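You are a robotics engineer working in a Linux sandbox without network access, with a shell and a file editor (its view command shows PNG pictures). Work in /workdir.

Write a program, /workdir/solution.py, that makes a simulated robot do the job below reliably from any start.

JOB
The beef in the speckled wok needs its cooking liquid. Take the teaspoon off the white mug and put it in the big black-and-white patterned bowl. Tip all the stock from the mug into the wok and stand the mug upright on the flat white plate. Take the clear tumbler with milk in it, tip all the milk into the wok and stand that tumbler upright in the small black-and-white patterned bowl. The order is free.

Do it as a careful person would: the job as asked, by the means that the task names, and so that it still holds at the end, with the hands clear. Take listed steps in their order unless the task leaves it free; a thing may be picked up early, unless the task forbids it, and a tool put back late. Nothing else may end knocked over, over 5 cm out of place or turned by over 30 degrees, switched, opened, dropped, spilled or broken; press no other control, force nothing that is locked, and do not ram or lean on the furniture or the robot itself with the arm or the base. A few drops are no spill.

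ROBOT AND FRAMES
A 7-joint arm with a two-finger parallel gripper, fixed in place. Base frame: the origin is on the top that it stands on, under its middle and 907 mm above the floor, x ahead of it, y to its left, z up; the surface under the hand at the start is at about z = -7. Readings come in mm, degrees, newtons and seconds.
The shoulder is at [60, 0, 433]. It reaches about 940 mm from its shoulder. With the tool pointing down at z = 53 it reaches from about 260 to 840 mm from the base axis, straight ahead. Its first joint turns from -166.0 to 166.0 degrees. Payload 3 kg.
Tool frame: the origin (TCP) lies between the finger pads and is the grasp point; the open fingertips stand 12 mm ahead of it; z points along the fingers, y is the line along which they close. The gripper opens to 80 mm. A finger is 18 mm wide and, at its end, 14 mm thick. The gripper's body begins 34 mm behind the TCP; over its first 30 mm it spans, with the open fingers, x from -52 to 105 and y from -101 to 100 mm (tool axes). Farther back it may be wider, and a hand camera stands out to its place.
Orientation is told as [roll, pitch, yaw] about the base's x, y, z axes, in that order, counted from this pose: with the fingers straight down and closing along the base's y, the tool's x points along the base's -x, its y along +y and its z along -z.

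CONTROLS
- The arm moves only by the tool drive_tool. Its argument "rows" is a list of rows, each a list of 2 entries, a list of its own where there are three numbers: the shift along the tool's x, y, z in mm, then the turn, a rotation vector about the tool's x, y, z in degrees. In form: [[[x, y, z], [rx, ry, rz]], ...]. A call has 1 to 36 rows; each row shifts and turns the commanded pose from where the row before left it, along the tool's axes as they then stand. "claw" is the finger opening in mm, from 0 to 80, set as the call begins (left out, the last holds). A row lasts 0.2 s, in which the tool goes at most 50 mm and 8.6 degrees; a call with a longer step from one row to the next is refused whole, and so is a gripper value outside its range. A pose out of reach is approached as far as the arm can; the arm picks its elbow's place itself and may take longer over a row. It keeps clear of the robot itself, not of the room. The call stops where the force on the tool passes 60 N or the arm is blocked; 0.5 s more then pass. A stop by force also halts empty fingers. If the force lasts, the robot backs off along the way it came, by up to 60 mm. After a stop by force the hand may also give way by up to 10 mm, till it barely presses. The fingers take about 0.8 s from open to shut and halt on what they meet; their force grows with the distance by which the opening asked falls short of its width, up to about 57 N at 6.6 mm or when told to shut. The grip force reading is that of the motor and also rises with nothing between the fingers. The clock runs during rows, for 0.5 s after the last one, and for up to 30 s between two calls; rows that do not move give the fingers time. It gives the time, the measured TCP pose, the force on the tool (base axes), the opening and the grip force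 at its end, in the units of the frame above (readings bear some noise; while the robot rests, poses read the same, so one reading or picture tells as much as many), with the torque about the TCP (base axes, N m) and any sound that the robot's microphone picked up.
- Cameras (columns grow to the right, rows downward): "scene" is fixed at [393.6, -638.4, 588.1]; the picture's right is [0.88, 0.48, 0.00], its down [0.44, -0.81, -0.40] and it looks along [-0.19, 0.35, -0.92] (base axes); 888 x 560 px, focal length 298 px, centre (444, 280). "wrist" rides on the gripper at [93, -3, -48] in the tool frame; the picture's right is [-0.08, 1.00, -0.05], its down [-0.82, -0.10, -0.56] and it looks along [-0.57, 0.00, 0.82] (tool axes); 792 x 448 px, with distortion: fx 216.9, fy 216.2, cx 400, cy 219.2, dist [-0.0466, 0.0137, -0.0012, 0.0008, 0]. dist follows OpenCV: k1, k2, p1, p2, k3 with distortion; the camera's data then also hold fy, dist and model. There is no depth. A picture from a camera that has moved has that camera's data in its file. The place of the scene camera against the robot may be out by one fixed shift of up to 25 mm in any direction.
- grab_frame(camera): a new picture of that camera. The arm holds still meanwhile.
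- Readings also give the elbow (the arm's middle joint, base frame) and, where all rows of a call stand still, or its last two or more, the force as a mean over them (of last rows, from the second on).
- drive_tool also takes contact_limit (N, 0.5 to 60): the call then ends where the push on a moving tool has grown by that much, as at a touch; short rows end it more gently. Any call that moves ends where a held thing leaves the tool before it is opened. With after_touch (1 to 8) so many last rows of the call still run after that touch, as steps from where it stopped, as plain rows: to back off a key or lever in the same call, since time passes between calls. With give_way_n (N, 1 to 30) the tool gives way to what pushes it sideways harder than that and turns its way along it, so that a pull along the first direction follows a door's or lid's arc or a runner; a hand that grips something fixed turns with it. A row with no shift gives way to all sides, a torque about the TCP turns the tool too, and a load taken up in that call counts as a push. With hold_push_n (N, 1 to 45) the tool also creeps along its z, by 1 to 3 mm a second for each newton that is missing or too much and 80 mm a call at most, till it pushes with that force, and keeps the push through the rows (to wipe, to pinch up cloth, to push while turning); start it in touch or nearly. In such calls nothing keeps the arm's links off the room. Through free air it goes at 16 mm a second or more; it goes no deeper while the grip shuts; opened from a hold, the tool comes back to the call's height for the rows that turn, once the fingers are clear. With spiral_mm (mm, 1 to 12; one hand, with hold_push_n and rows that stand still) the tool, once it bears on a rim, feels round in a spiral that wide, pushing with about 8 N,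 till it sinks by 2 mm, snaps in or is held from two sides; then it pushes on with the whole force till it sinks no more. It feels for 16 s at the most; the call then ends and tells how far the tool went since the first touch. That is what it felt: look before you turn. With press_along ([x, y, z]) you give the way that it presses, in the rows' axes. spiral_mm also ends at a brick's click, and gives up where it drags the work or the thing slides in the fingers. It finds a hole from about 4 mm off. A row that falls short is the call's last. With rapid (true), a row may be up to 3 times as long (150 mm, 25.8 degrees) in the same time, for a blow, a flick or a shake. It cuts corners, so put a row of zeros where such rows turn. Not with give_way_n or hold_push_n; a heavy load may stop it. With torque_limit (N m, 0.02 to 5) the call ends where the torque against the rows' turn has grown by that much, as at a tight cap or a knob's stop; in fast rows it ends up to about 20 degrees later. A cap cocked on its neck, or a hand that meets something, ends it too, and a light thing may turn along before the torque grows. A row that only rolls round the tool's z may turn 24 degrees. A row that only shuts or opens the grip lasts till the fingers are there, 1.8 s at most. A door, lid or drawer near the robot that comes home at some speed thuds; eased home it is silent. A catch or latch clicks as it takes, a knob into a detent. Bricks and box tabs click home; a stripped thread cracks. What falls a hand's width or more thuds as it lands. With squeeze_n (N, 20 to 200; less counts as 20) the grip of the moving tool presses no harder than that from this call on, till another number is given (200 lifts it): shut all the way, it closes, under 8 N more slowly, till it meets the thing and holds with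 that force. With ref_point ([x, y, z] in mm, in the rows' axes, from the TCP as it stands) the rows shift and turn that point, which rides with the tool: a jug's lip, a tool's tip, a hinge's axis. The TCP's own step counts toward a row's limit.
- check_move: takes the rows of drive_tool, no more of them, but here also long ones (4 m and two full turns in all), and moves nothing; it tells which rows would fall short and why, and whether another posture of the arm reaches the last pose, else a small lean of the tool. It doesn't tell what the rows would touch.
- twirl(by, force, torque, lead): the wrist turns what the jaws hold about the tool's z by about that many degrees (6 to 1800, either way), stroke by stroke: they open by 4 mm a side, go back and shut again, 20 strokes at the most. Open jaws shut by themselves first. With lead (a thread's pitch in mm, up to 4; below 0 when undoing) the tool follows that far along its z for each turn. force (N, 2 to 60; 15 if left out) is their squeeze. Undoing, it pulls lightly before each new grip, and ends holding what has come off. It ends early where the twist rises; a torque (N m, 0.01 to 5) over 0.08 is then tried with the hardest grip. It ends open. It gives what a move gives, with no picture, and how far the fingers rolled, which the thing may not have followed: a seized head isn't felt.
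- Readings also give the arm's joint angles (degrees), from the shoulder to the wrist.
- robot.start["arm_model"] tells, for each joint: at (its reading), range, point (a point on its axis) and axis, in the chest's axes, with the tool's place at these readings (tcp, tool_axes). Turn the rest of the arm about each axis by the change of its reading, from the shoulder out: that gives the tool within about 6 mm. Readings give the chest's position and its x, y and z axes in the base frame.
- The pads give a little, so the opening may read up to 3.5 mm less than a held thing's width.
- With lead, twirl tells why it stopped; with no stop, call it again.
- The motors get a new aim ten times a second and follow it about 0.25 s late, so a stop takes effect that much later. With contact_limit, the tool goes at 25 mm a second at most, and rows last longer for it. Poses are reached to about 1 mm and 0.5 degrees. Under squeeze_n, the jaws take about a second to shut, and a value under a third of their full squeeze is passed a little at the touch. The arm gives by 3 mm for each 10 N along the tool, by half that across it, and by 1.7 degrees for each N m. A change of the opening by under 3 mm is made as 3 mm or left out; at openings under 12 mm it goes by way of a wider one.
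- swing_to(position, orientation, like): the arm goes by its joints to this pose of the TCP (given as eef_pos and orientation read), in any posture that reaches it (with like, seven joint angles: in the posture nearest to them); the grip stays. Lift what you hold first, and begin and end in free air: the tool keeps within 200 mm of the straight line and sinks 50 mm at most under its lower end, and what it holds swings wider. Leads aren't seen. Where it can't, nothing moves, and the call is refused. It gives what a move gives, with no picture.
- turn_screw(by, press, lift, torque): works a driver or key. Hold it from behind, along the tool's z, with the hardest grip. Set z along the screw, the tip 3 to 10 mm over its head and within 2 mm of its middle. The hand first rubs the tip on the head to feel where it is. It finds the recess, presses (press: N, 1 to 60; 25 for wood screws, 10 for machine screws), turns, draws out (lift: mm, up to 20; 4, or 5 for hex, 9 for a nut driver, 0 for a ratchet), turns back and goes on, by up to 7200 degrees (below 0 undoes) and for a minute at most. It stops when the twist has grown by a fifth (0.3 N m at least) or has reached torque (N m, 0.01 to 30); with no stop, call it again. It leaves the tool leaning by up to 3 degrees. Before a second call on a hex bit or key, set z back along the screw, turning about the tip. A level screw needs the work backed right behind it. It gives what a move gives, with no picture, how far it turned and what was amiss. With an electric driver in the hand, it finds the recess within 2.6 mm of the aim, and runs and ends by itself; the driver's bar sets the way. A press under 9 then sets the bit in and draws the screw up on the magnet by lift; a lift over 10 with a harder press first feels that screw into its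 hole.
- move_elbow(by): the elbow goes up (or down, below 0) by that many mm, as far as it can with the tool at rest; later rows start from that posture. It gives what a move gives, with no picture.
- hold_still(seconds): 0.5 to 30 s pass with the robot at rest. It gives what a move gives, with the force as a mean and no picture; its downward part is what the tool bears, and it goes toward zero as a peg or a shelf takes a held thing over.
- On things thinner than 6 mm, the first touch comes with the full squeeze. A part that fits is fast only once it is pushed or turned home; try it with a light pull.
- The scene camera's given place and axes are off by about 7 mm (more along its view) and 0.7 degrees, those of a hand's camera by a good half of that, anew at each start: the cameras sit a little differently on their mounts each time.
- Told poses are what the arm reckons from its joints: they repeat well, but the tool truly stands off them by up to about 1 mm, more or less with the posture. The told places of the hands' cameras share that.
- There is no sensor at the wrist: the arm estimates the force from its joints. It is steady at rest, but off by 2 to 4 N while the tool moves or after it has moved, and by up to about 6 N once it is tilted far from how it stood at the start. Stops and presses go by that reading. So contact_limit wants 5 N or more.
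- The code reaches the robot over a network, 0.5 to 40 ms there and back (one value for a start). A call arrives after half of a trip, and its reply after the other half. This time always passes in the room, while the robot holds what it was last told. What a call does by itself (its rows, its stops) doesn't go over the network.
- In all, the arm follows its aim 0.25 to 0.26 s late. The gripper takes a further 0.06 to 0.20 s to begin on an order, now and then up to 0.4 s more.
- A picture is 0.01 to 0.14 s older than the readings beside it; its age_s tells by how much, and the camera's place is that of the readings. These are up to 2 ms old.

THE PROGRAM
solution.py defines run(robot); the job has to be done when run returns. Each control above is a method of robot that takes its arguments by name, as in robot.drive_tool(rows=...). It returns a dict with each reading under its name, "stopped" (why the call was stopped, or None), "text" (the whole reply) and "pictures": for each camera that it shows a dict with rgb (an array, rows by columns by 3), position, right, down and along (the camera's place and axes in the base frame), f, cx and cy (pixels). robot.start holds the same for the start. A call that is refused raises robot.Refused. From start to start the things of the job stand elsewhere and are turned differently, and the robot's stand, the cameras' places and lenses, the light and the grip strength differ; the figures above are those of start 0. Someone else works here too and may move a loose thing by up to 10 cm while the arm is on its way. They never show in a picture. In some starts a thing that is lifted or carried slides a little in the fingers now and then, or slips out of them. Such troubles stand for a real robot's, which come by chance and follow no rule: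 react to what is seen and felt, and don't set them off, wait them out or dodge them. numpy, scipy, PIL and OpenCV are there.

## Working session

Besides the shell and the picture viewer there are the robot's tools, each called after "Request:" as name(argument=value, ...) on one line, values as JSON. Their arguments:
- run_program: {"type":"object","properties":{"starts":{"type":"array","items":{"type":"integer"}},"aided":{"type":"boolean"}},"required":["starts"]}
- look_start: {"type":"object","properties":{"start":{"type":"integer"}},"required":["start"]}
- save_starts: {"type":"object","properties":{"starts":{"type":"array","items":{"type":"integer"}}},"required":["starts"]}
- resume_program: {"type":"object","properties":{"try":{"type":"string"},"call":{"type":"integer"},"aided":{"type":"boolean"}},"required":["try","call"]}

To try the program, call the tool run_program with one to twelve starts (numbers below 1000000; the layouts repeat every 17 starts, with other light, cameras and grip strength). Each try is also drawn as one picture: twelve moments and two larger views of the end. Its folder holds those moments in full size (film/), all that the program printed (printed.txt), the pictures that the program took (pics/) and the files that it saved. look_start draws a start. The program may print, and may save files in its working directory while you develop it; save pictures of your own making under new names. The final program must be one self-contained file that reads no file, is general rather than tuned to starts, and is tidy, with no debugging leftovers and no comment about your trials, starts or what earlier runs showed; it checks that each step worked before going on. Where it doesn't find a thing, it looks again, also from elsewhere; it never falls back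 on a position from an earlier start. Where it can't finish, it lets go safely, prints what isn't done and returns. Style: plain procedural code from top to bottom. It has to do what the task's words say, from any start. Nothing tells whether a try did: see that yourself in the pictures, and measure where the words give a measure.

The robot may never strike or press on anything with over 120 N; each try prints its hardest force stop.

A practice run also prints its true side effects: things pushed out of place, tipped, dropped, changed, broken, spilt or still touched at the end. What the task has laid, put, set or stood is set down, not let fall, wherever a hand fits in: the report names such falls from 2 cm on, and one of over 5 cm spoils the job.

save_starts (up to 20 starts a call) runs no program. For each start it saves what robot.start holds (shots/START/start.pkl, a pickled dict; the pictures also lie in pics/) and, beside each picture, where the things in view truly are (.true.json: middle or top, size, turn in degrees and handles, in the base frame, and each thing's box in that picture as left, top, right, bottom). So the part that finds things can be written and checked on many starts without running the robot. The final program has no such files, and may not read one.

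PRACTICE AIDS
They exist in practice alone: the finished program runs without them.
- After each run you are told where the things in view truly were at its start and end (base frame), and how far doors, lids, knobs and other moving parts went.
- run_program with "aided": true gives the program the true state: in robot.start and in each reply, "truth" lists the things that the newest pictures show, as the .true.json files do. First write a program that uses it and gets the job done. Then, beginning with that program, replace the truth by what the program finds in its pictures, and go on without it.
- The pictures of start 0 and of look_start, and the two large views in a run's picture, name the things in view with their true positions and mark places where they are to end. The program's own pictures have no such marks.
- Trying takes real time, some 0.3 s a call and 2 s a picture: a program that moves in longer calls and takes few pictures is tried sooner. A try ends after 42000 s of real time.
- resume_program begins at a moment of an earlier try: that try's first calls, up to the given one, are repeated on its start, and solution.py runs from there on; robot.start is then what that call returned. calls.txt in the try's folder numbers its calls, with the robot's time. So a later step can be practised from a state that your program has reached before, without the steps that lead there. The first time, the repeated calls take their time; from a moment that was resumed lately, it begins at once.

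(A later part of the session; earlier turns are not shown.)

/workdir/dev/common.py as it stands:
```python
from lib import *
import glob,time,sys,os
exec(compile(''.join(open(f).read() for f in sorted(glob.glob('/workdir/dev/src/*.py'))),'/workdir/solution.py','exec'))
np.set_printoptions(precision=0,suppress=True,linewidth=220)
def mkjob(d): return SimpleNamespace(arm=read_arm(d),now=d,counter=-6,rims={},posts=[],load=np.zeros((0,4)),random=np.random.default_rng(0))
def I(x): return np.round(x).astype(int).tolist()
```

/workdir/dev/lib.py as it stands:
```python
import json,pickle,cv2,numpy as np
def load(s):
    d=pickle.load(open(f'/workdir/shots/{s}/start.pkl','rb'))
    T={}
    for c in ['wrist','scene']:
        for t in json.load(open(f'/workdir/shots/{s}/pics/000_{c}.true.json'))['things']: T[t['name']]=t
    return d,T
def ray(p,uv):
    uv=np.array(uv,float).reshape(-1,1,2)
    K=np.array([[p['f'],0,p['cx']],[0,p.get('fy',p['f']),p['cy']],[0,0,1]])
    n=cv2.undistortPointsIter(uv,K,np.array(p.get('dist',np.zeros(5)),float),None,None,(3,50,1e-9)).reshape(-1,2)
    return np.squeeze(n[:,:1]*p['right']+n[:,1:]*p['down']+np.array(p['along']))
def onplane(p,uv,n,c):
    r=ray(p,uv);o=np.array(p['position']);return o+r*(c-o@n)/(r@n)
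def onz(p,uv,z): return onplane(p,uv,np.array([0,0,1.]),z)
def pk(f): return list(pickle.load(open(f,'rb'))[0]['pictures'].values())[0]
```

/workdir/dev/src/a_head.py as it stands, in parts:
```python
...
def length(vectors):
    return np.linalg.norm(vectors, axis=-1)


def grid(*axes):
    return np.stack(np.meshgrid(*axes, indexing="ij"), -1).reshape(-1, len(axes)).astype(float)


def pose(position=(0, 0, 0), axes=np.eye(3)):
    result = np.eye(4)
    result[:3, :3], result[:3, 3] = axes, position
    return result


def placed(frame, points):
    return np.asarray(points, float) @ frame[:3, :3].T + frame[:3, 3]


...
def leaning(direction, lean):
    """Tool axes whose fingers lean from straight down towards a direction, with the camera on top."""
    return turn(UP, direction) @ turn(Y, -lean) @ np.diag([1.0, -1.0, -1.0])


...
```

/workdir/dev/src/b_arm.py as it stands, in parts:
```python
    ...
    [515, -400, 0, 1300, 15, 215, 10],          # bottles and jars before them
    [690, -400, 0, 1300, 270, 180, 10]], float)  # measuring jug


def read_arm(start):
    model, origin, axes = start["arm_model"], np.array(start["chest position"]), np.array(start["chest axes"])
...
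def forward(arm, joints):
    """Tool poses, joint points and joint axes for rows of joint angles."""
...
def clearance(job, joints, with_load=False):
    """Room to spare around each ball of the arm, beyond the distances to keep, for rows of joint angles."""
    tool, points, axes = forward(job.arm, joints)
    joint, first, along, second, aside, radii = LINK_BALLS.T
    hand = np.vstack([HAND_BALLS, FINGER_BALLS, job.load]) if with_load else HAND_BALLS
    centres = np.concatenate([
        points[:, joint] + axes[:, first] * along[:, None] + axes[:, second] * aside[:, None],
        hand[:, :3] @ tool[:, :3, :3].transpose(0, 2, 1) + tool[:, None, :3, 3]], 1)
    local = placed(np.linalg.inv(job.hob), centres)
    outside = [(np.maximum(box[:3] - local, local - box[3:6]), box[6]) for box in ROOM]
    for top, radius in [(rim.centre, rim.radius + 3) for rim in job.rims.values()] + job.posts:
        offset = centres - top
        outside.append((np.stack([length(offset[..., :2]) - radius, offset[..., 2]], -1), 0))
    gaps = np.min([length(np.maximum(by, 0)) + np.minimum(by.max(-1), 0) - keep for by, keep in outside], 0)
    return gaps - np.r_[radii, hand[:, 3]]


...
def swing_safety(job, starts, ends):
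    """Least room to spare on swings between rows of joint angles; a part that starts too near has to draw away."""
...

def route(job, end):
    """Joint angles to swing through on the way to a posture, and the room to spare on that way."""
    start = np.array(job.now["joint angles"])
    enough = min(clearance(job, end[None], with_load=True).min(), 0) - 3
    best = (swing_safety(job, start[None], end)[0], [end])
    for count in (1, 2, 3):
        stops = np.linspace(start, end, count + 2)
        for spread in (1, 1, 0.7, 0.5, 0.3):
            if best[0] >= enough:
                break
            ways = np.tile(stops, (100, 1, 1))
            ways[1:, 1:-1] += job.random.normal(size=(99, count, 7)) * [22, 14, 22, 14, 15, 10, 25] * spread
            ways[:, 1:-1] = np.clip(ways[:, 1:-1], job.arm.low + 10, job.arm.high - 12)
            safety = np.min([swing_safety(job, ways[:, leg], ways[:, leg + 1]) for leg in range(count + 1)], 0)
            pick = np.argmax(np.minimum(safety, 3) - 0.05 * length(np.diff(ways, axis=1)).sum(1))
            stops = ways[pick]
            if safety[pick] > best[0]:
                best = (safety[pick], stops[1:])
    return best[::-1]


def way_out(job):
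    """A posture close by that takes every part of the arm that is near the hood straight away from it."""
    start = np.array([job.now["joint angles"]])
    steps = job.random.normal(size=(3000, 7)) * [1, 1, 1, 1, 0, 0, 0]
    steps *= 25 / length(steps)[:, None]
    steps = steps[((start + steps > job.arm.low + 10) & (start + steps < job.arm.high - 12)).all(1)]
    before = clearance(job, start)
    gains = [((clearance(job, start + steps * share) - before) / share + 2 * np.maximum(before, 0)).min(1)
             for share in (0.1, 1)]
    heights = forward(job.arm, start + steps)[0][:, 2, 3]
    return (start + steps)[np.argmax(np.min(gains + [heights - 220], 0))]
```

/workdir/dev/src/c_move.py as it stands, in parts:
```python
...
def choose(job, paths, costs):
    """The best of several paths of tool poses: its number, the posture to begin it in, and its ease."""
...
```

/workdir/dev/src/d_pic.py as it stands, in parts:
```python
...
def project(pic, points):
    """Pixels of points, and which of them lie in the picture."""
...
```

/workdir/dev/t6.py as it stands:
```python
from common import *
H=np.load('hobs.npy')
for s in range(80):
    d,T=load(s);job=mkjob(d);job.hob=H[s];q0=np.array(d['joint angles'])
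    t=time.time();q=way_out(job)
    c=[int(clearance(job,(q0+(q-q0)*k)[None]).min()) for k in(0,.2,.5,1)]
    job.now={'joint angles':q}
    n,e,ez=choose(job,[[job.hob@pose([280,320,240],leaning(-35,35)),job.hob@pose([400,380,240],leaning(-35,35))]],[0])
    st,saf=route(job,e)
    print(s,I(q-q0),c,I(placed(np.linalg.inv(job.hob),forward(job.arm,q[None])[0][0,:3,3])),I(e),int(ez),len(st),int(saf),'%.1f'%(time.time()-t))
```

```bash
cd /workdir/dev && python - <<'E'
f='src/b_arm.py';s=open(f).read()
i=s.index('def route');j=s.index('def way_out')
s=s[:i]+'''def route(job, end):
    """Joint angles to swing through on the way to a posture, and the room to spare on that way."""
    start = np.array(job.now["joint angles"])
    enough = min(clearance(job, end[None], with_load=True).min(), 0) - 4

    def rate(starts, ends):
        safety = swing_safety(job, np.atleast_2d(starts), ends)
        return safety, np.minimum(safety, 3) - 0.04 * length(ends - starts)

    best = ([end], rate(start, end)[0][0])
    for spread in (1, 2.5):
        if best[1] >= enough:
            return best
        stops = start + (end - start) * job.random.uniform(0, 1, (1200, 1))
        stops += job.random.normal(size=stops.shape) * [22 * spread, 14, 22 * spread, 14, 15, 10, 20]
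        stops = np.clip(stops, job.arm.low + 10, job.arm.high - 14)
        stops = stops[np.argsort(-np.minimum(clearance(job, stops, with_load=True).min(1), 5), kind="stable")[:250]]
        (safety_to, merit_to), (safety_on, merit_on) = rate(start, stops), rate(stops, end)
        pick = np.argmax(merit_to + merit_on)
        best = max(best, ([stops[pick], end], min(safety_to[pick], safety_on[pick])), key=lambda way: way[1])
    if best[1] >= enough:
        return best
    firsts, seconds = grid(np.argsort(-merit_to + 0.3 * np.abs(stops[:, 1]))[:30], np.argsort(-merit_on + 0.3 * np.abs(stops[:, 1]))[:30]).T.astype(int)
    safety, merit = rate(stops[firsts], stops[seconds])
    safety = np.min([safety_to[firsts], safety, safety_on[seconds]], 0)
    pick = np.argmax(merit_to[firsts] + merit + merit_on[seconds])
    return max(best, ([stops[firsts[pick]], stops[seconds[pick]], end], safety[pick]), key=lambda way: way[1])


'''+s[j:]
open(f,'w').write(s)
E
cat > t7.py <<'E'
from common import *
H=np.load('hobs.npy')
for s in (4,10,18,24,27,35,44,48,61,65,69,78):
    d,T=load(s);job=mkjob(d);job.hob=H[s];q0=np.array(d['joint angles']);Hi=np.linalg.inv(job.hob)
    t=time.time();q=way_out(job)
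    job.now={'joint angles':q}
    n,e,ez=choose(job,[[job.hob@pose([280,320,240],leaning(-35,35)),job.hob@pose([400,380,240],leaning(-35,35))]],[0])
    st,saf=route(job,e)
    print(s,'sh',I(placed(Hi,job.arm.points[1])),I(q0),I(q),I(st),int(saf),'%.1f'%(time.time()-t),[I(placed(Hi,x[:3,3])) for x in forward(job.arm,np.array([q,*st]))[0]])
E
python t7.py
```

```text
4 sh [-261, 410, 439] [-2, -50, -82, 133, -55, 69, -53] [-2, -75, -86, 136, -55, 69, -53] [[34, -58, -124, 128, -79, 32, -54], [100, 8, -82, 158, -58, 25, -86], [4, 32, -62, 140, -50, -13, -96]] -88 1.1 [[79, 92, 325], [161, 111, 124], [-44, 726, 217], [280, 320, 240]]
10 sh [-284, 353, 439] [5, -33, 49, 134, 26, 70, 40] [0, -55, 58, 135, 26, 70, 40] [[18, -18, 89, 140, 36, 45, -45], [69, 17, 17, 153, 10, 4, -95], [96, 32, -53, 141, -3, -7, -131]] -20 0.9 [[113, 519, 511], [-87, 789, 307], [21, 655, 162], [280, 320, 240]]
18 sh [-258, 373, 439] [21, -26, 19, 150, 10, 55, 33] [18, -46, 34, 148, 10, 55, 33] [[29, -13, 73, 150, 28, 34, -53], [77, 13, -3, 144, 12, 2, -102], [93, 29, -54, 146, 3, -11, -139]] -5 1.0 [[131, 455, 510], [-47, 753, 281], [188, 670, 245], [280, 320, 240]]
24 sh [-299, 404, 439] [-13, -46, -56, 159, -44, 60, -34] [-16, -62, -75, 162, -44, 60, -34] [[58, 42, -91, 160, 1, 15, -102], [36, 31, -47, 138, -5, -9, -136]] -94 0.9 [[-164, 115, 309], [-12, 91, 284], [280, 320, 240]]
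27 sh [-272, 359, 439] [18, -32, 4, 159, 3, 52, 20] [4, -34, 24, 162, 3, 52, 20] [[17, -23, 72, 160, 14, 39, -18], [89, 15, 11, 158, -1, 4, -101], [97, 31, -53, 143, 3, -8, -137]] -17 1.0 [[38, 243, 359], [7, 558, 249], [-73, 705, 158], [280, 320, 240]]
35 sh [-258, 367, 439] [31, -5, 27, 136, 3, 49, 55] [25, -29, 33, 131, 3, 49, 55] [[-13, -32, 93, 127, -17, 45, 32], [64, 9, 30, 127, 3, 8, -105], [94, 30, -54, 146, 4, -10, -138]] -9 1.0 [[213, 543, 573], [192, 699, 405], [113, 900, 412], [280, 320, 240]]
44 sh [-284, 359, 439] [-29, -34, 26, 154, 17, 58, -16] [-17, -39, 46, 162, 17, 58, -16] [[-3, -10, 86, 139, 13, 40, -22], [89, 9, 25, 130, -12, 6, -64], [95, 31, -53, 141, -3, -7, -132]] -15 1.1 [[4, 245, 334], [95, 675, 323], [-100, 966, 389], [280, 320, 240]]
48 sh [-233, 419, 439] [-23, -57, -48, 161, -42, 70, -38] [-30, -70, -68, 162, -42, 70, -38] [[-2, 8, 26, 159, 8, 17, -149], [38, 25, -49, 150, 9, -15, -150]] -73 0.9 [[-154, 129, 344], [84, 615, 180], [280, 320, 240]]
61 sh [-284, 353, 439] [33, -50, -51, 150, -39, 72, 8] [25, -55, -72, 160, -39, 72, 8] [[150, 9, -49, 154, 7, 21, -72], [96, 32, -53, 141, -3, -7, -131]] -122 1.1 [[-215, 78, 297], [-53, 686, 204], [280, 320, 240]]
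65 sh [-245, 423, 439] [7, -42, -80, 137, -48, 62, -43] [4, -64, -84, 148, -48, 62, -43] [[150, -7, -114, 130, -20, 2, -125], [36, 26, -47, 147, 9, -14, -151]] -99 0.9 [[-64, 69, 310], [214, 869, 464], [280, 320, 240]]
69 sh [-276, 367, 439] [44, -23, 24, 148, 11, 54, 60] [32, -25, 45, 151, 11, 54, 60] [[19, -17, 73, 160, 0, 62, 10], [63, 11, 34, 128, 2, 10, -102], [91, 31, -52, 142, 2, -9, -136]] -9 1.0 [[41, 583, 347], [-82, 518, 239], [59, 908, 383], [280, 320, 240]]
78 sh [-284, 359, 439] [-30, -26, 40, 144, 20, 58, -4] [-31, -37, 56, 160, 20, 58, -4] [[-9, -24, 96, 160, 24, 43, -34], [85, 15, 13, 155, -6, 5, -97], [95, 31, -53, 141, -3, -7, -132]] -15 1.0 [[-7, 216, 312], [-29, 509, 195], [-73, 717, 163], [280, 320, 240]]
```

```bash
cd /workdir && ls runs/011_start4 runs/011_start4/film; cat dev/room.py | head -40
```

```text
runs/011_start4:
calls.txt
film
film.png
pics
printed.txt
r0.pkl
r1.pkl
r2.pkl
solution.py

runs/011_start4/film:
00_0s.png
01_0s.png
02_0s.png
03_0s.png
04_0s.png
05_0s.png
06_5s.png
07_5s.png
08_5s.png
09_5s.png
10_5s.png
11_5s.png
from lib import *
np.set_printoptions(precision=0,suppress=True)
def frame(T):
    a=np.array(T['minus key']['centre'])
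    ks=[np.array(T[k]['centre']) for k in ['hob power key','right zone key','plus key','minus key','left zone key'] if k in T]
    u=ks[-1]-ks[0];u/=np.linalg.norm(u);v=np.cross([0,0,1],u)
    R=np.array([u,v,[0,0,1]]);o=a-R.T@[290,-255,5]
    return R,o
d,T=load(14);R,o=frame(T);p=d['pictures']['scene'];K=lambda x:R@(x-o)
b=np.array(T['cooker hood light button']['centre']);print('button',K(b),'shoulder',K(np.array([60,0,433])))
for n,uv in dict(hoodBL=(403,74),hoodTL=(402,42),hoodBR=(680,75)).items(): print(n,K(onplane(p,uv,R[1],R[1]@b)))
for n,uv in dict(hobFL=(424,360),hobBR=(628,321),wall=(560,306),wall2=(300,277),oil=(402,302),soy=(366,320),sugar=(362,296),pepper=(328,294),salt=(335,318),jug=(278,343),front=(300,455)).items(): print(n,K(onz(p,uv,-7)))
d,T=load(2);R,o=frame(T);p=d['pictures']['scene']
for n,uv in dict(hobFL=(412,319),hobFR=(438,55),hobBR=(279,43),wall=(180,330),wall2=(245,80),oil=(215,378),soy=(280,445),front=(596,200)).items(): print(n,K(onz(p,uv,-4)))
d,T=load(14);R,o=frame(T);p=d['pictures']['scene']
for v in (-520,-560,-640):
  print(v,[K(onplane(p,uv,R[1],R[1]@o+v)) for uv in [(383,197),(393,178),(188,185),(368,220),(400,231)]])
for s in range(20):
    d,T=load(s)
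    if sum('key' in k for k in T)<2 or 'minus key' not in T: continue
    R,o=frame(T);print(s,round(np.degrees(np.arctan2(R[0,1],R[0,0]))),'sh',K(np.array([60,0,433])),*[(n[:4]+str(K(np.array(T[n]['centre']))[:2])) for n in ['teaspoon','tumbler','side plate','serving bowl','cereal bowl']], K(np.array(T['speckled wok']['centre'])-90.5*np.array([np.cos(np.radians(T['speckled wok']['yaw'])),np.sin(np.radians(T['speckled wok']['yaw'])),0])))
```

View /workdir/runs/011_start4/film.png

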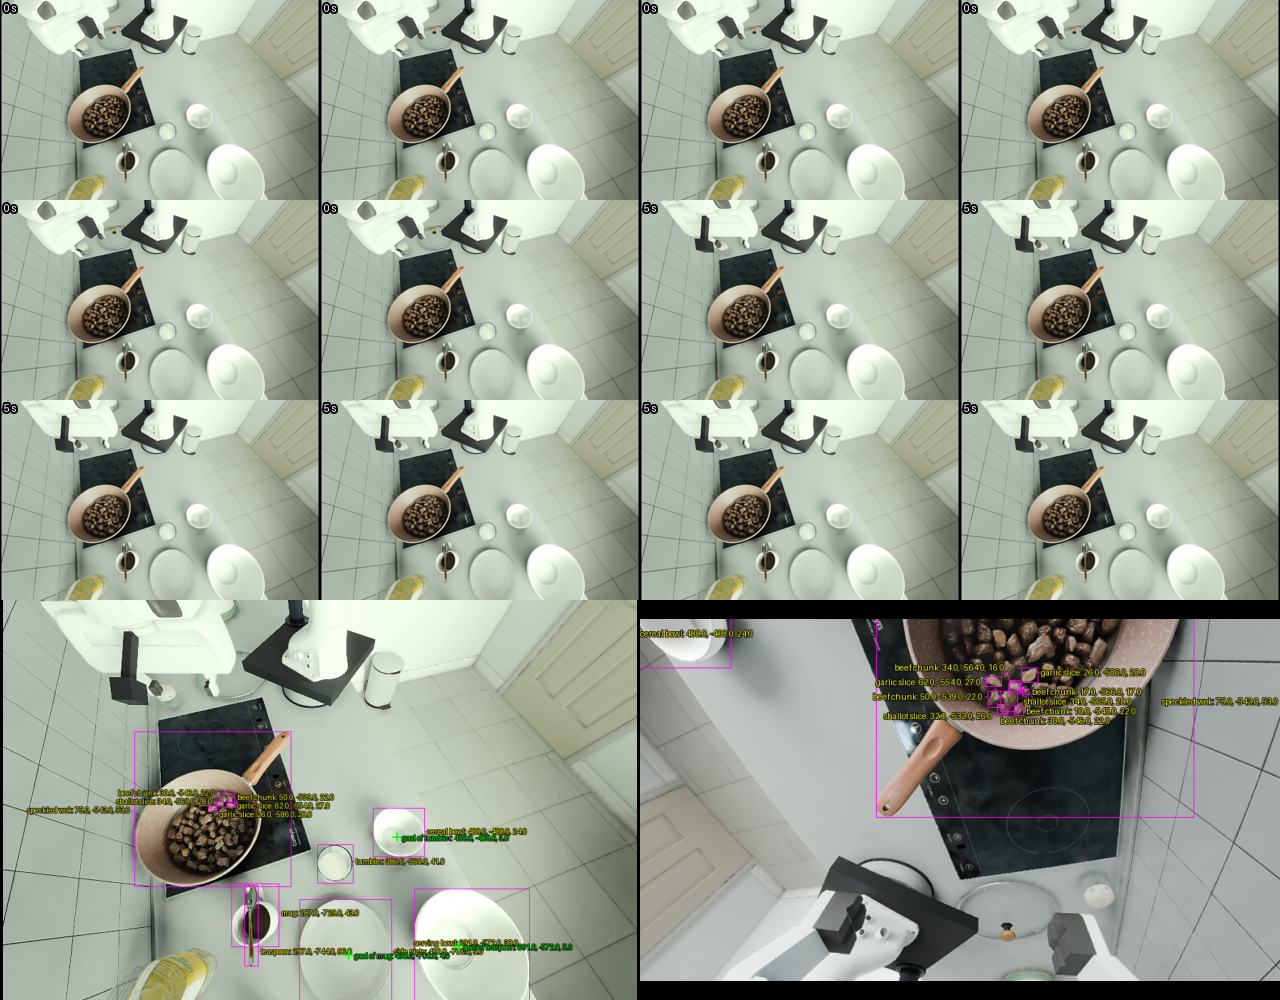

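```bash
cd /workdir/dev && python - <<'E'
from common import *
L=[]
for s in range(80):
    d,T=load(s);p=d['pictures']['scene']
    uv,ins=project(p,np.array([[-200,0,0],[-200,0,800],[0,0,800.]]))
    if ins.all(): L.append(s)
print(L)
ims=[]
for s in L[:6]:
    d,T=load(s);p=d['pictures']['scene'];im=p['rgb'][:,:,::-1].copy()
    for z in range(0,900,100):
        uv,_=project(p,np.array([[-200,0,z]]));cv2.circle(im,tuple(I(uv[0])),2,(0,0,255),-1)
    cv2.putText(im,str(s),(10,30),0,1,(0,0,255),2);ims.append(im)
while len(ims)%2: ims.append(0*im)
cv2.imwrite('o.png',np.vstack([np.hstack(ims[i:i+2]) for i in range(0,len(ims),2)]))
E
```

```text
[13, 16, 31, 53, 54, 75]
```

View /workdir/dev/o.png

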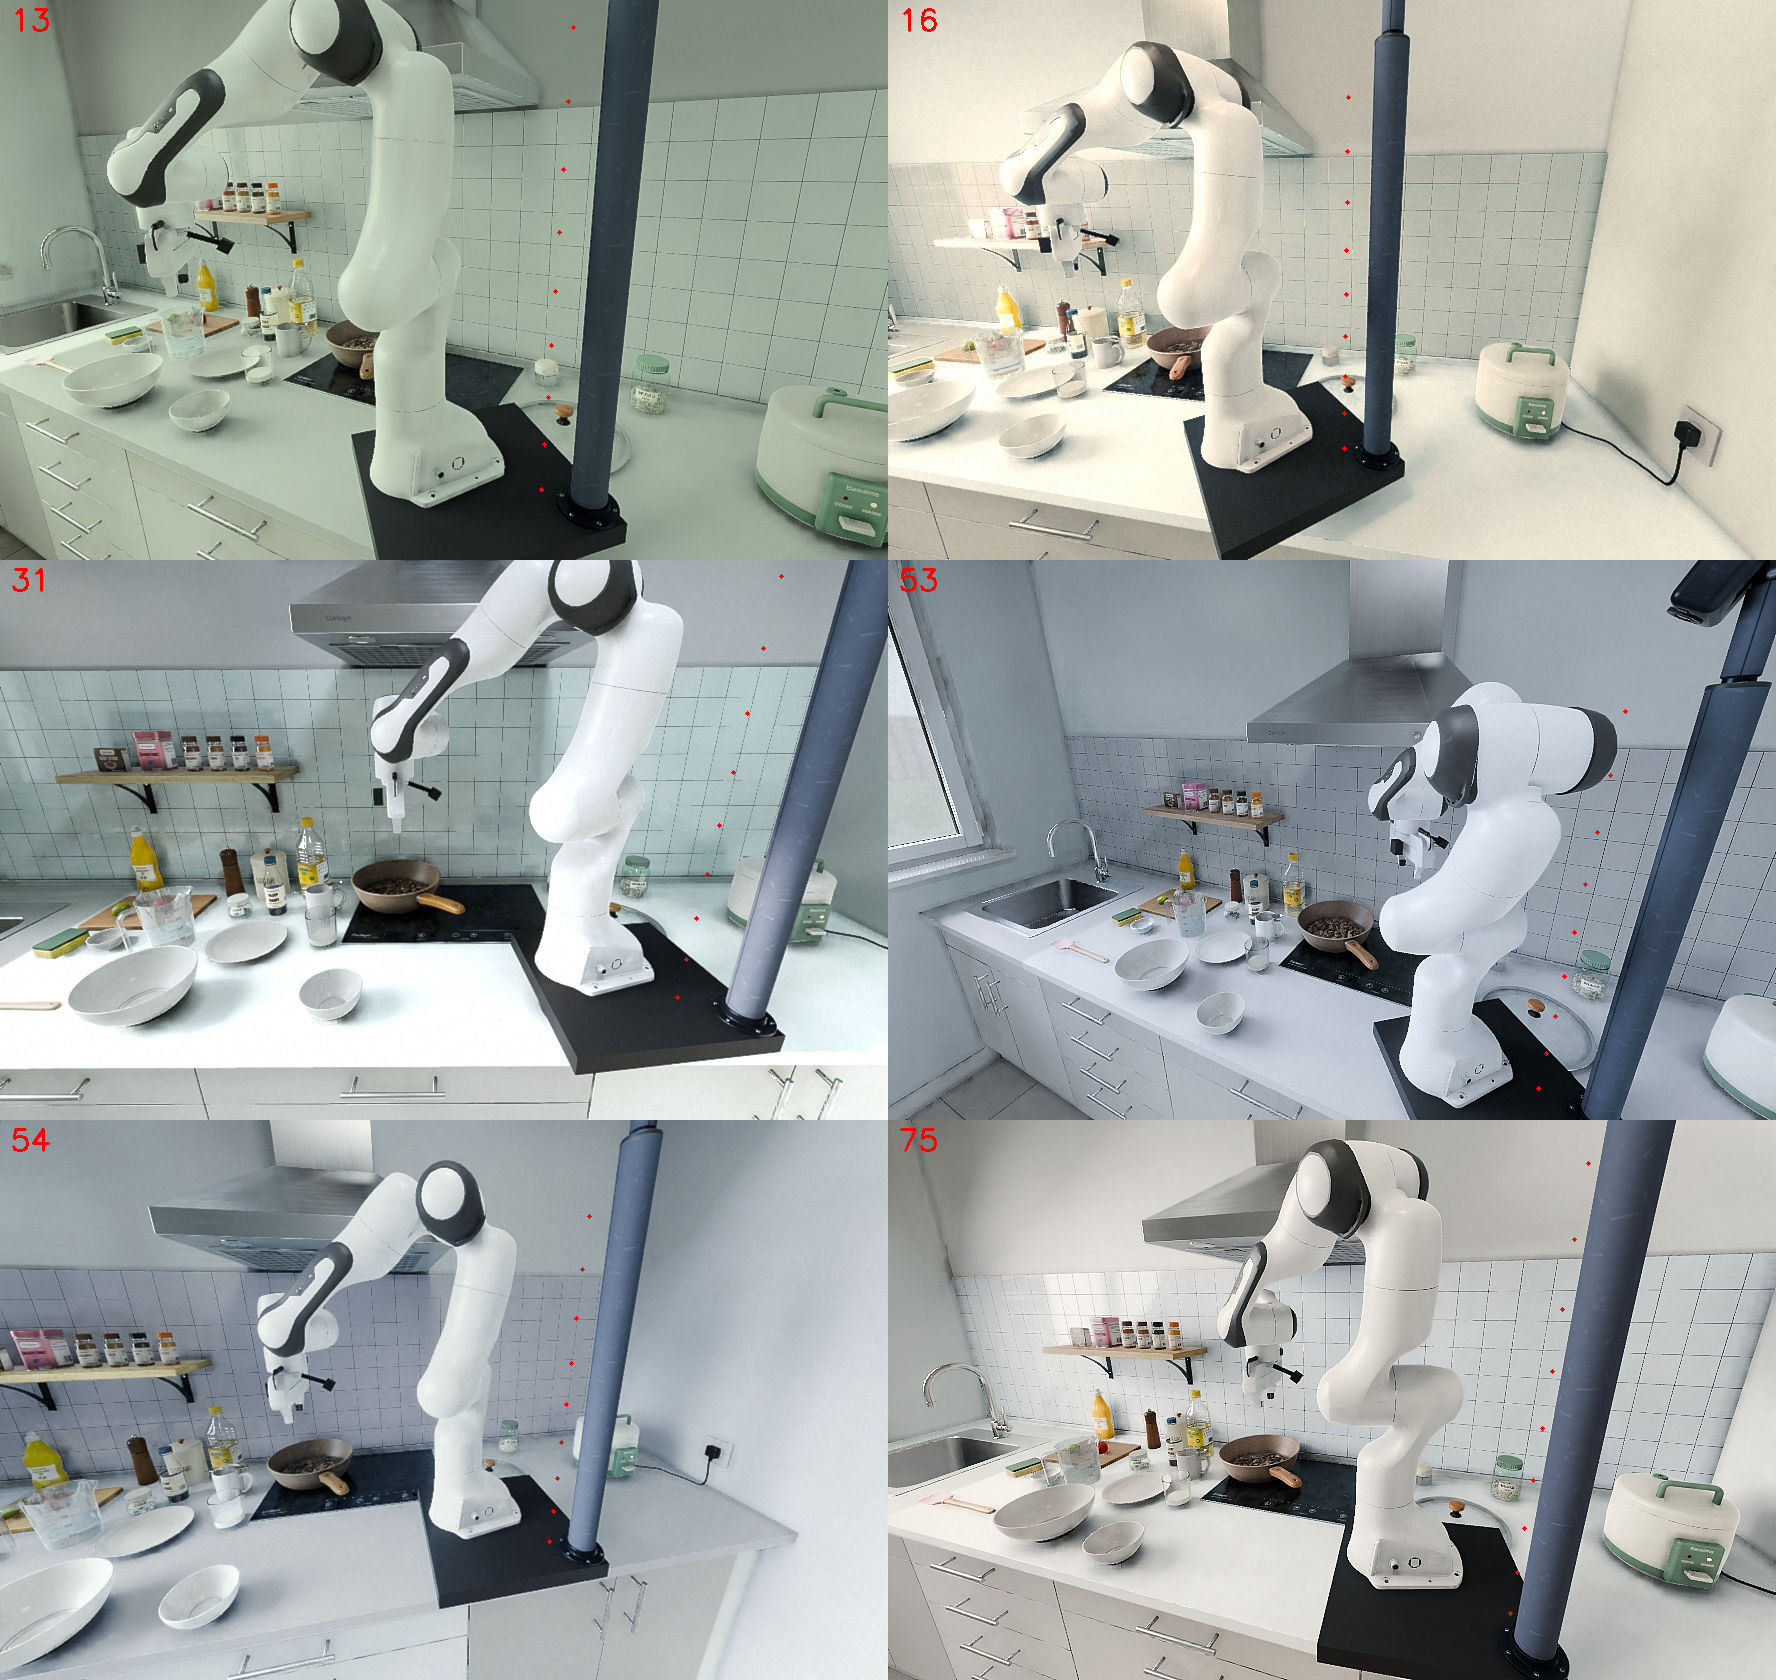

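```bash
cd /workdir/dev && python - <<'E'
from common import *
for s,uv in ((13,(588,505)),(16,(487,452)),(31,(745,455)),(75,(647,530)),(54,(582,430))):
    print(s,onz(load(s)[0]['pictures']['scene'],uv,100))
ims=[]
for s in (61,48,24,65):
    d,T=load(s);p=d['pictures']['scene'];im=p['rgb'][:,:,::-1].copy();print(s,d['elbow'],d['joint angles'])
    cv2.putText(im,str(s),(10,30),0,1,(0,0,255),2);ims.append(im)
cv2.imwrite('o.png',np.vstack([np.hstack(ims[i:i+2]) for i in range(0,len(ims),2)]))
E
```

```text
13 [-184.  152.  100.]
16 [-183.  141.  100.]
31 [-191.  155.  100.]
75 [-175.  165.  100.]
54 [-191.  137.  100.]
61 [-80.1, -167.0, 676.1] [32.9, -49.9, -51.1, 149.8, -38.9, 71.6, 8.5]
48 [-179.0, 36.1, 653.1] [-23.3, -56.7, -48.2, 161.2, -41.5, 70.1, -38.1]
24 [-144.9, -21.9, 687.0] [-13.4, -45.7, -56.3, 158.7, -43.6, 59.5, -33.9]
65 [-128.0, -105.0, 679.0] [6.9, -41.5, -80.5, 137.0, -47.8, 61.6, -42.9]
```

View /workdir/dev/o.png

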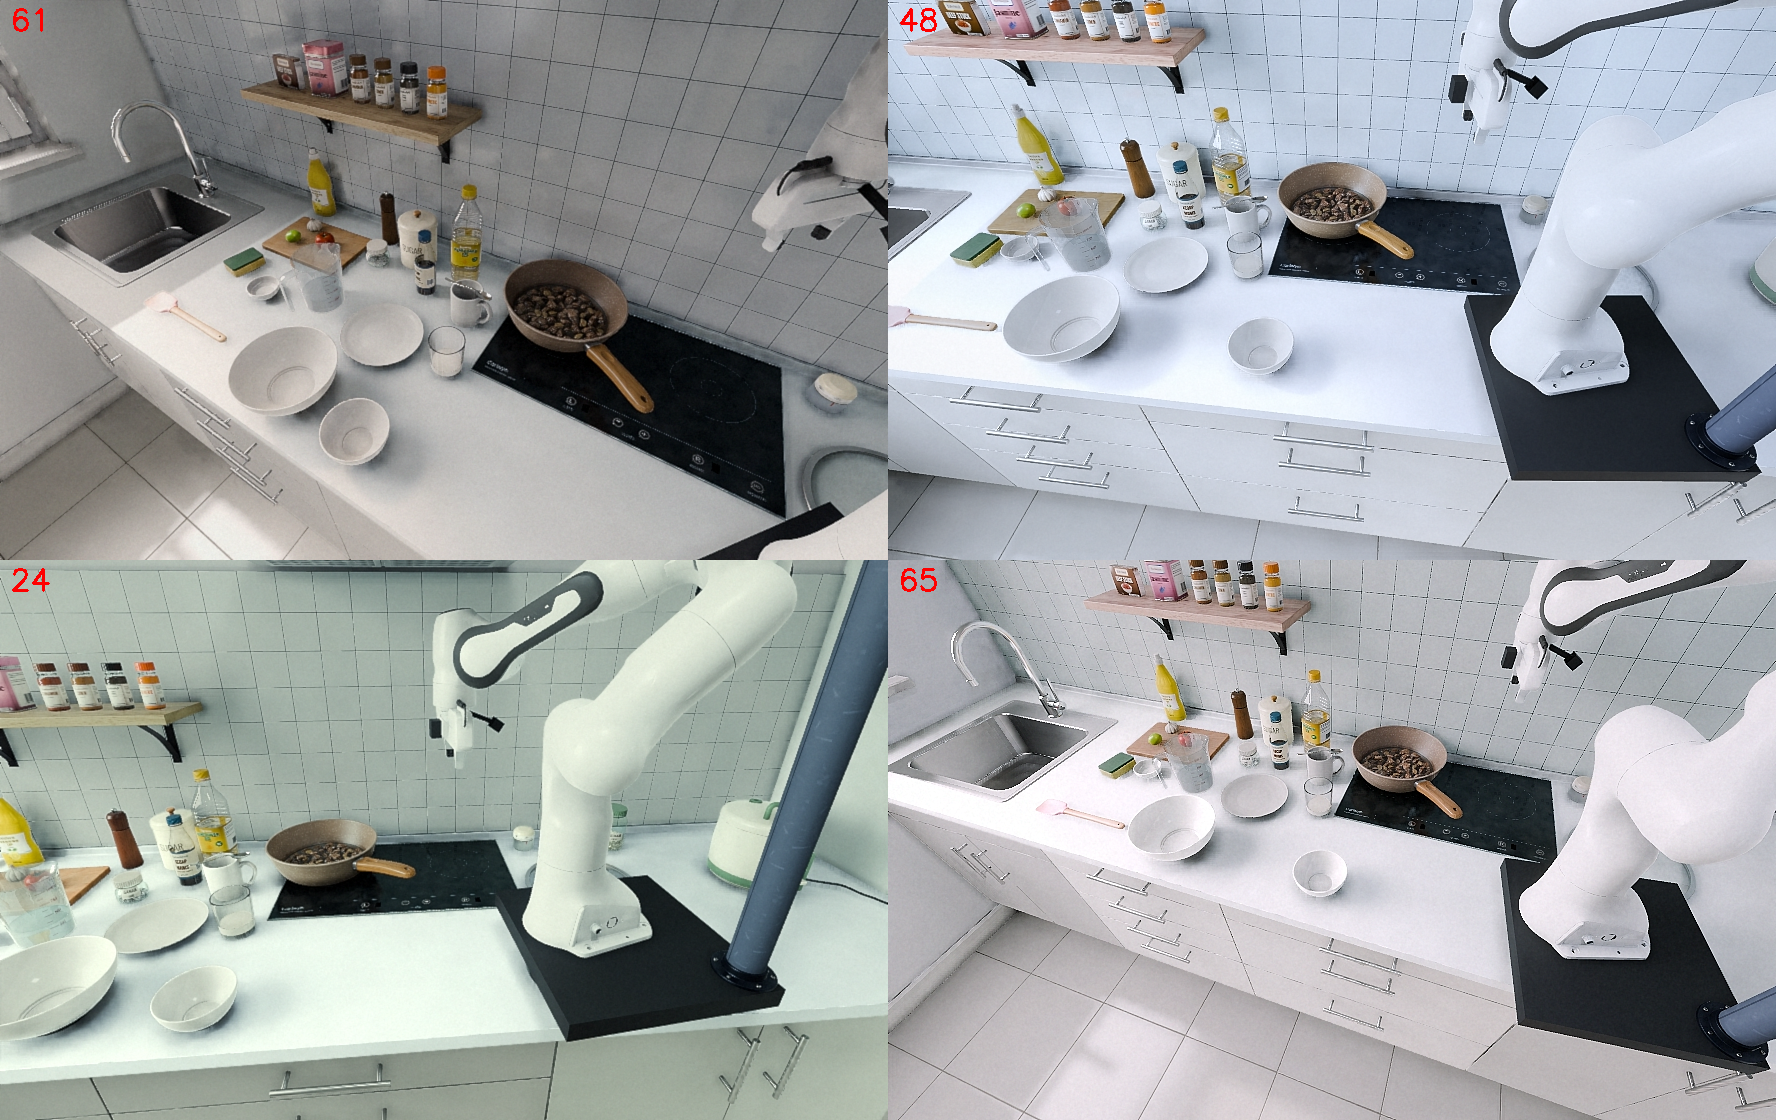

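```bash
cd /workdir/dev && python - <<'E'
f='src/b_arm.py';s=open(f).read()
i=s.index('def route');j=s.index('def way_out')
s=s[:i]+'''def route(job, end):
    """Joint angles to swing through on the way to a posture, and the room to spare on that way."""
    ways, safety = np.array([[job.now["joint angles"]]]), np.zeros(1)
    enough = min(clearance(job, end[None], with_load=True).min(), 0)
    best = ([end], swing_safety(job, ways[0], end)[0])
    for shortfall in (4, 10, 22, 25, 25):
        if best[1] >= enough - shortfall:
            break
        parents = job.random.integers(len(ways), size=1200)
        stops = ways[parents, -1] + (end - ways[parents, -1]) * job.random.uniform(size=(len(parents), 1)) ** 2
        stops += job.random.normal(size=stops.shape) * [20, 14, 20, 14, 15, 10, 20]
        stops += job.random.normal(size=(len(stops), 1)) * [30, 0, -30, 0, 0, 0, 0]
        stops = np.clip(stops, job.arm.low + 10, job.arm.high - 14)
        clear = np.argsort(-np.minimum(clearance(job, stops, with_load=True).min(1), 0), kind="stable")[:300]
        ways = np.concatenate([ways[parents], stops[:, None]], 1)[clear]
        safety = np.minimum(safety[parents[clear]], swing_safety(job, ways[:, -2], ways[:, -1]))
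        whole = np.minimum(safety, swing_safety(job, ways[:, -1], end))
        pick = np.argmax(whole - 0.04 * (length(np.diff(ways, axis=1)).sum(1) + length(ways[:, -1] - end)))
        if whole[pick] > best[1] + 2:
            best = ([*ways[pick, 1:], end], whole[pick])
        elbow_out = forward(job.arm, ways[:, -1])[1][:, 3] @ job.hob[:3, 1]
        promising = np.argsort(-elbow_out - 12 * safety - whole)[:20]
        ways, safety = ways[promising], safety[promising]
    return best


'''+s[j:]
s=s.replace("for rim in job.rims.values()] + job.posts:","for rim in job.rims.values()] + job.posts + STAND:")
s=s.replace("  # measuring jug\n","  # measuring jug\n# The robot's foot plate and its mast, as upright posts in the base frame: top, radius.\nSTAND = [((-20, 0, 130), 270), ((-185, 150, 1500), 45)]\n")
open(f,'w').write(s)
E
python t7.py;  python t6.py | awk '{print $1,$(NF-3),$(NF-2),$(NF-1),$NF}' | paste - - - - - - - -
```

```text
4 sh [-261, 410, 439] [-2, -50, -82, 133, -55, 69, -53] [4, -72, -83, 144, -55, 69, -53] [[67, -64, -102, 148, -53, 80, -46], [115, -58, -116, 149, -76, 95, -60], [120, -16, -80, 145, -69, 86, -93], [4, 32, -62, 140, -50, -13, -96]] 0 1.3 [[100, 207, 319], [0, 530, 189], [-57, 563, 124], [-56, 760, 331], [280, 320, 240]]
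10 sh [-284, 353, 439] [5, -33, 49, 134, 26, 70, 40] [30, -33, 44, 131, 26, 70, 40] [[26, -13, 79, 106, 10, 71, 12], [90, 28, 23, 112, -17, 21, -74], [96, 32, -53, 141, -3, -7, -131]] -20 0.9 [[56, 647, 511], [-79, 887, 546], [-53, 1002, 296], [280, 320, 240]]
18 sh [-258, 373, 439] [21, -26, 19, 150, 10, 55, 33] [3, -36, 32, 157, 10, 55, 33] [[32, -12, 74, 152, -17, 34, -17], [75, 38, -15, 133, -12, -4, -87], [93, 29, -54, 146, 3, -11, -139]] -4 0.9 [[91, 325, 385], [-48, 738, 275], [250, 566, 102], [280, 320, 240]]
24 sh [-299, 404, 439] [-13, -46, -56, 159, -44, 60, -34] [0, -57, -74, 162, -44, 60, -34] [[-35, -43, 26, 160, -31, 37, -88], [36, 31, -47, 138, -5, -9, -136]] -66 2.0 [[-99, 158, 302], [92, 317, 468], [280, 320, 240]]
27 sh [-272, 359, 439] [18, -32, 4, 159, 3, 52, 20] [4, -34, 24, 162, 3, 52, 20] [[11, -17, 95, 160, -28, 24, -34], [63, 11, 25, 151, -20, 18, -68], [97, 31, -53, 143, 3, -8, -137]] -15 0.9 [[38, 243, 359], [-55, 654, 211], [6, 682, 193], [280, 320, 240]]
35 sh [-258, 367, 439] [31, -5, 27, 136, 3, 49, 55] [25, -29, 33, 131, 3, 49, 55] [[27, -23, 63, 139, 6, 30, 37], [54, 10, 46, 160, 15, 22, -21], [94, 30, -54, 146, 4, -10, -138]] -9 1.0 [[213, 543, 573], [90, 770, 433], [-115, 681, 172], [280, 320, 240]]
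44 sh [-284, 359, 439] [-29, -34, 26, 154, 17, 58, -16] [-31, -38, 50, 160, 17, 58, -16] [[43, -16, 59, 160, 5, 55, -31], [95, 31, -53, 141, -3, -7, -132]] -36 2.1 [[-14, 189, 333], [-108, 575, 245], [280, 320, 240]]
48 sh [-233, 419, 439] [-23, -57, -48, 161, -42, 70, -38] [-21, -50, -72, 161, -42, 70, -38] [[-48, -39, 27, 160, -25, 42, -96], [38, 25, -49, 150, 9, -15, -150]] -58 2.1 [[-162, 151, 279], [120, 260, 435], [280, 320, 240]]
61 sh [-284, 353, 439] [33, -50, -51, 150, -39, 72, 8] [25, -55, -72, 160, -39, 72, 8] [[-9, -50, -43, 160, -52, 69, 9], [1, -23, 55, 160, -44, 25, -60], [96, 32, -53, 141, -3, -7, -131]] -94 2.1 [[-215, 78, 297], [-360, 22, 386], [123, 390, 310], [280, 320, 240]]
65 sh [-245, 423, 439] [7, -42, -80, 137, -48, 62, -43] [4, -64, -84, 148, -48, 62, -43] [[-10, -55, -60, 160, -67, 45, -102], [-43, -41, 16, 160, -24, 39, -140], [36, 26, -47, 147, 9, -14, -151]] -57 2.1 [[-64, 69, 310], [-33, 80, 389], [105, 241, 463], [280, 320, 240]]
69 sh [-276, 367, 439] [44, -23, 24, 148, 11, 54, 60] [32, -25, 45, 151, 11, 54, 60] [[28, -6, 80, 124, -3, 55, 30], [91, 31, -52, 142, 2, -9, -136]] -11 0.9 [[41, 583, 347], [-75, 866, 412], [280, 320, 240]]
78 sh [-284, 359, 439] [-30, -26, 40, 144, 20, 58, -4] [-31, -37, 56, 160, 20, 58, -4] [[43, -15, 65, 160, 7, 55, -19], [95, 31, -53, 141, -3, -7, -132]] -28 2.0 [[-7, 216, 312], [-137, 590, 235], [280, 320, 240]]
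0 25 2 0 0.6	1 25 2 -2 0.6	2 25 2 0 0.5	3 25 2 0 0.6	4 25 4 0 1.4	5 24 2 0 0.6	6 25 2 0 0.6	7 25 2 0 0.6
8 24 2 0 0.6	9 24 2 0 0.6	10 25 3 -20 1.0	11 25 1 20 0.2	12 25 2 -6 0.5	13 25 1 30 0.2	14 23 2 -6 0.5	15 25 2 0 0.6
16 21 1 25 0.2	17 25 2 0 0.5	18 25 3 -4 0.9	19 20 2 0 0.6	20 25 2 0 0.6	21 24 2 0 0.6	22 25 2 0 0.6	23 25 2 0 0.6
24 25 2 -66 2.0	25 25 3 -3 0.9	26 25 1 9 0.2	27 25 3 -15 0.9	28 25 2 0 0.6	29 25 2 0 0.5	30 25 2 0 0.6	31 19 2 0 0.6
32 25 3 0 0.9	33 25 2 0 0.5	34 25 2 0 0.6	35 25 3 -9 0.9	36 19 2 0 0.6	37 25 2 0 0.6	38 25 2 0 0.6	39 25 1 22 0.2
40 25 2 0 0.5	41 25 3 0 0.9	42 25 3 -11 0.9	43 25 2 0 0.5	44 25 2 -36 2.1	45 24 2 0 0.6	46 25 2 0 0.6	47 25 2 0 0.6
48 21 2 -58 2.0	49 24 2 0 0.6	50 25 2 0 0.5	51 25 2 0 0.5	52 25 2 0 0.6	53 23 2 0 0.5	54 25 2 0 0.6	55 20 2 0 0.6
56 25 2 0 0.6	57 24 1 1 0.2	58 25 2 -2 0.5	59 25 2 0 0.5	60 23 2 0 0.5	61 25 3 -94 2.1	62 25 2 0 0.6	63 24 2 0 0.5
64 25 2 0 0.5	65 23 3 -57 2.1	66 24 2 0 0.6	67 25 2 0 0.6	68 24 2 0 0.6	69 25 2 -11 0.9	70 24 2 0 0.6	71 24 2 0 0.6
72 25 2 0 0.5	73 24 2 0 0.6	74 25 2 0 0.6	75 25 2 -2 0.6	76 25 2 -1 0.6	77 25 2 -2 0.6	78 25 2 -28 2.0	79 25 2 0 0.6
```

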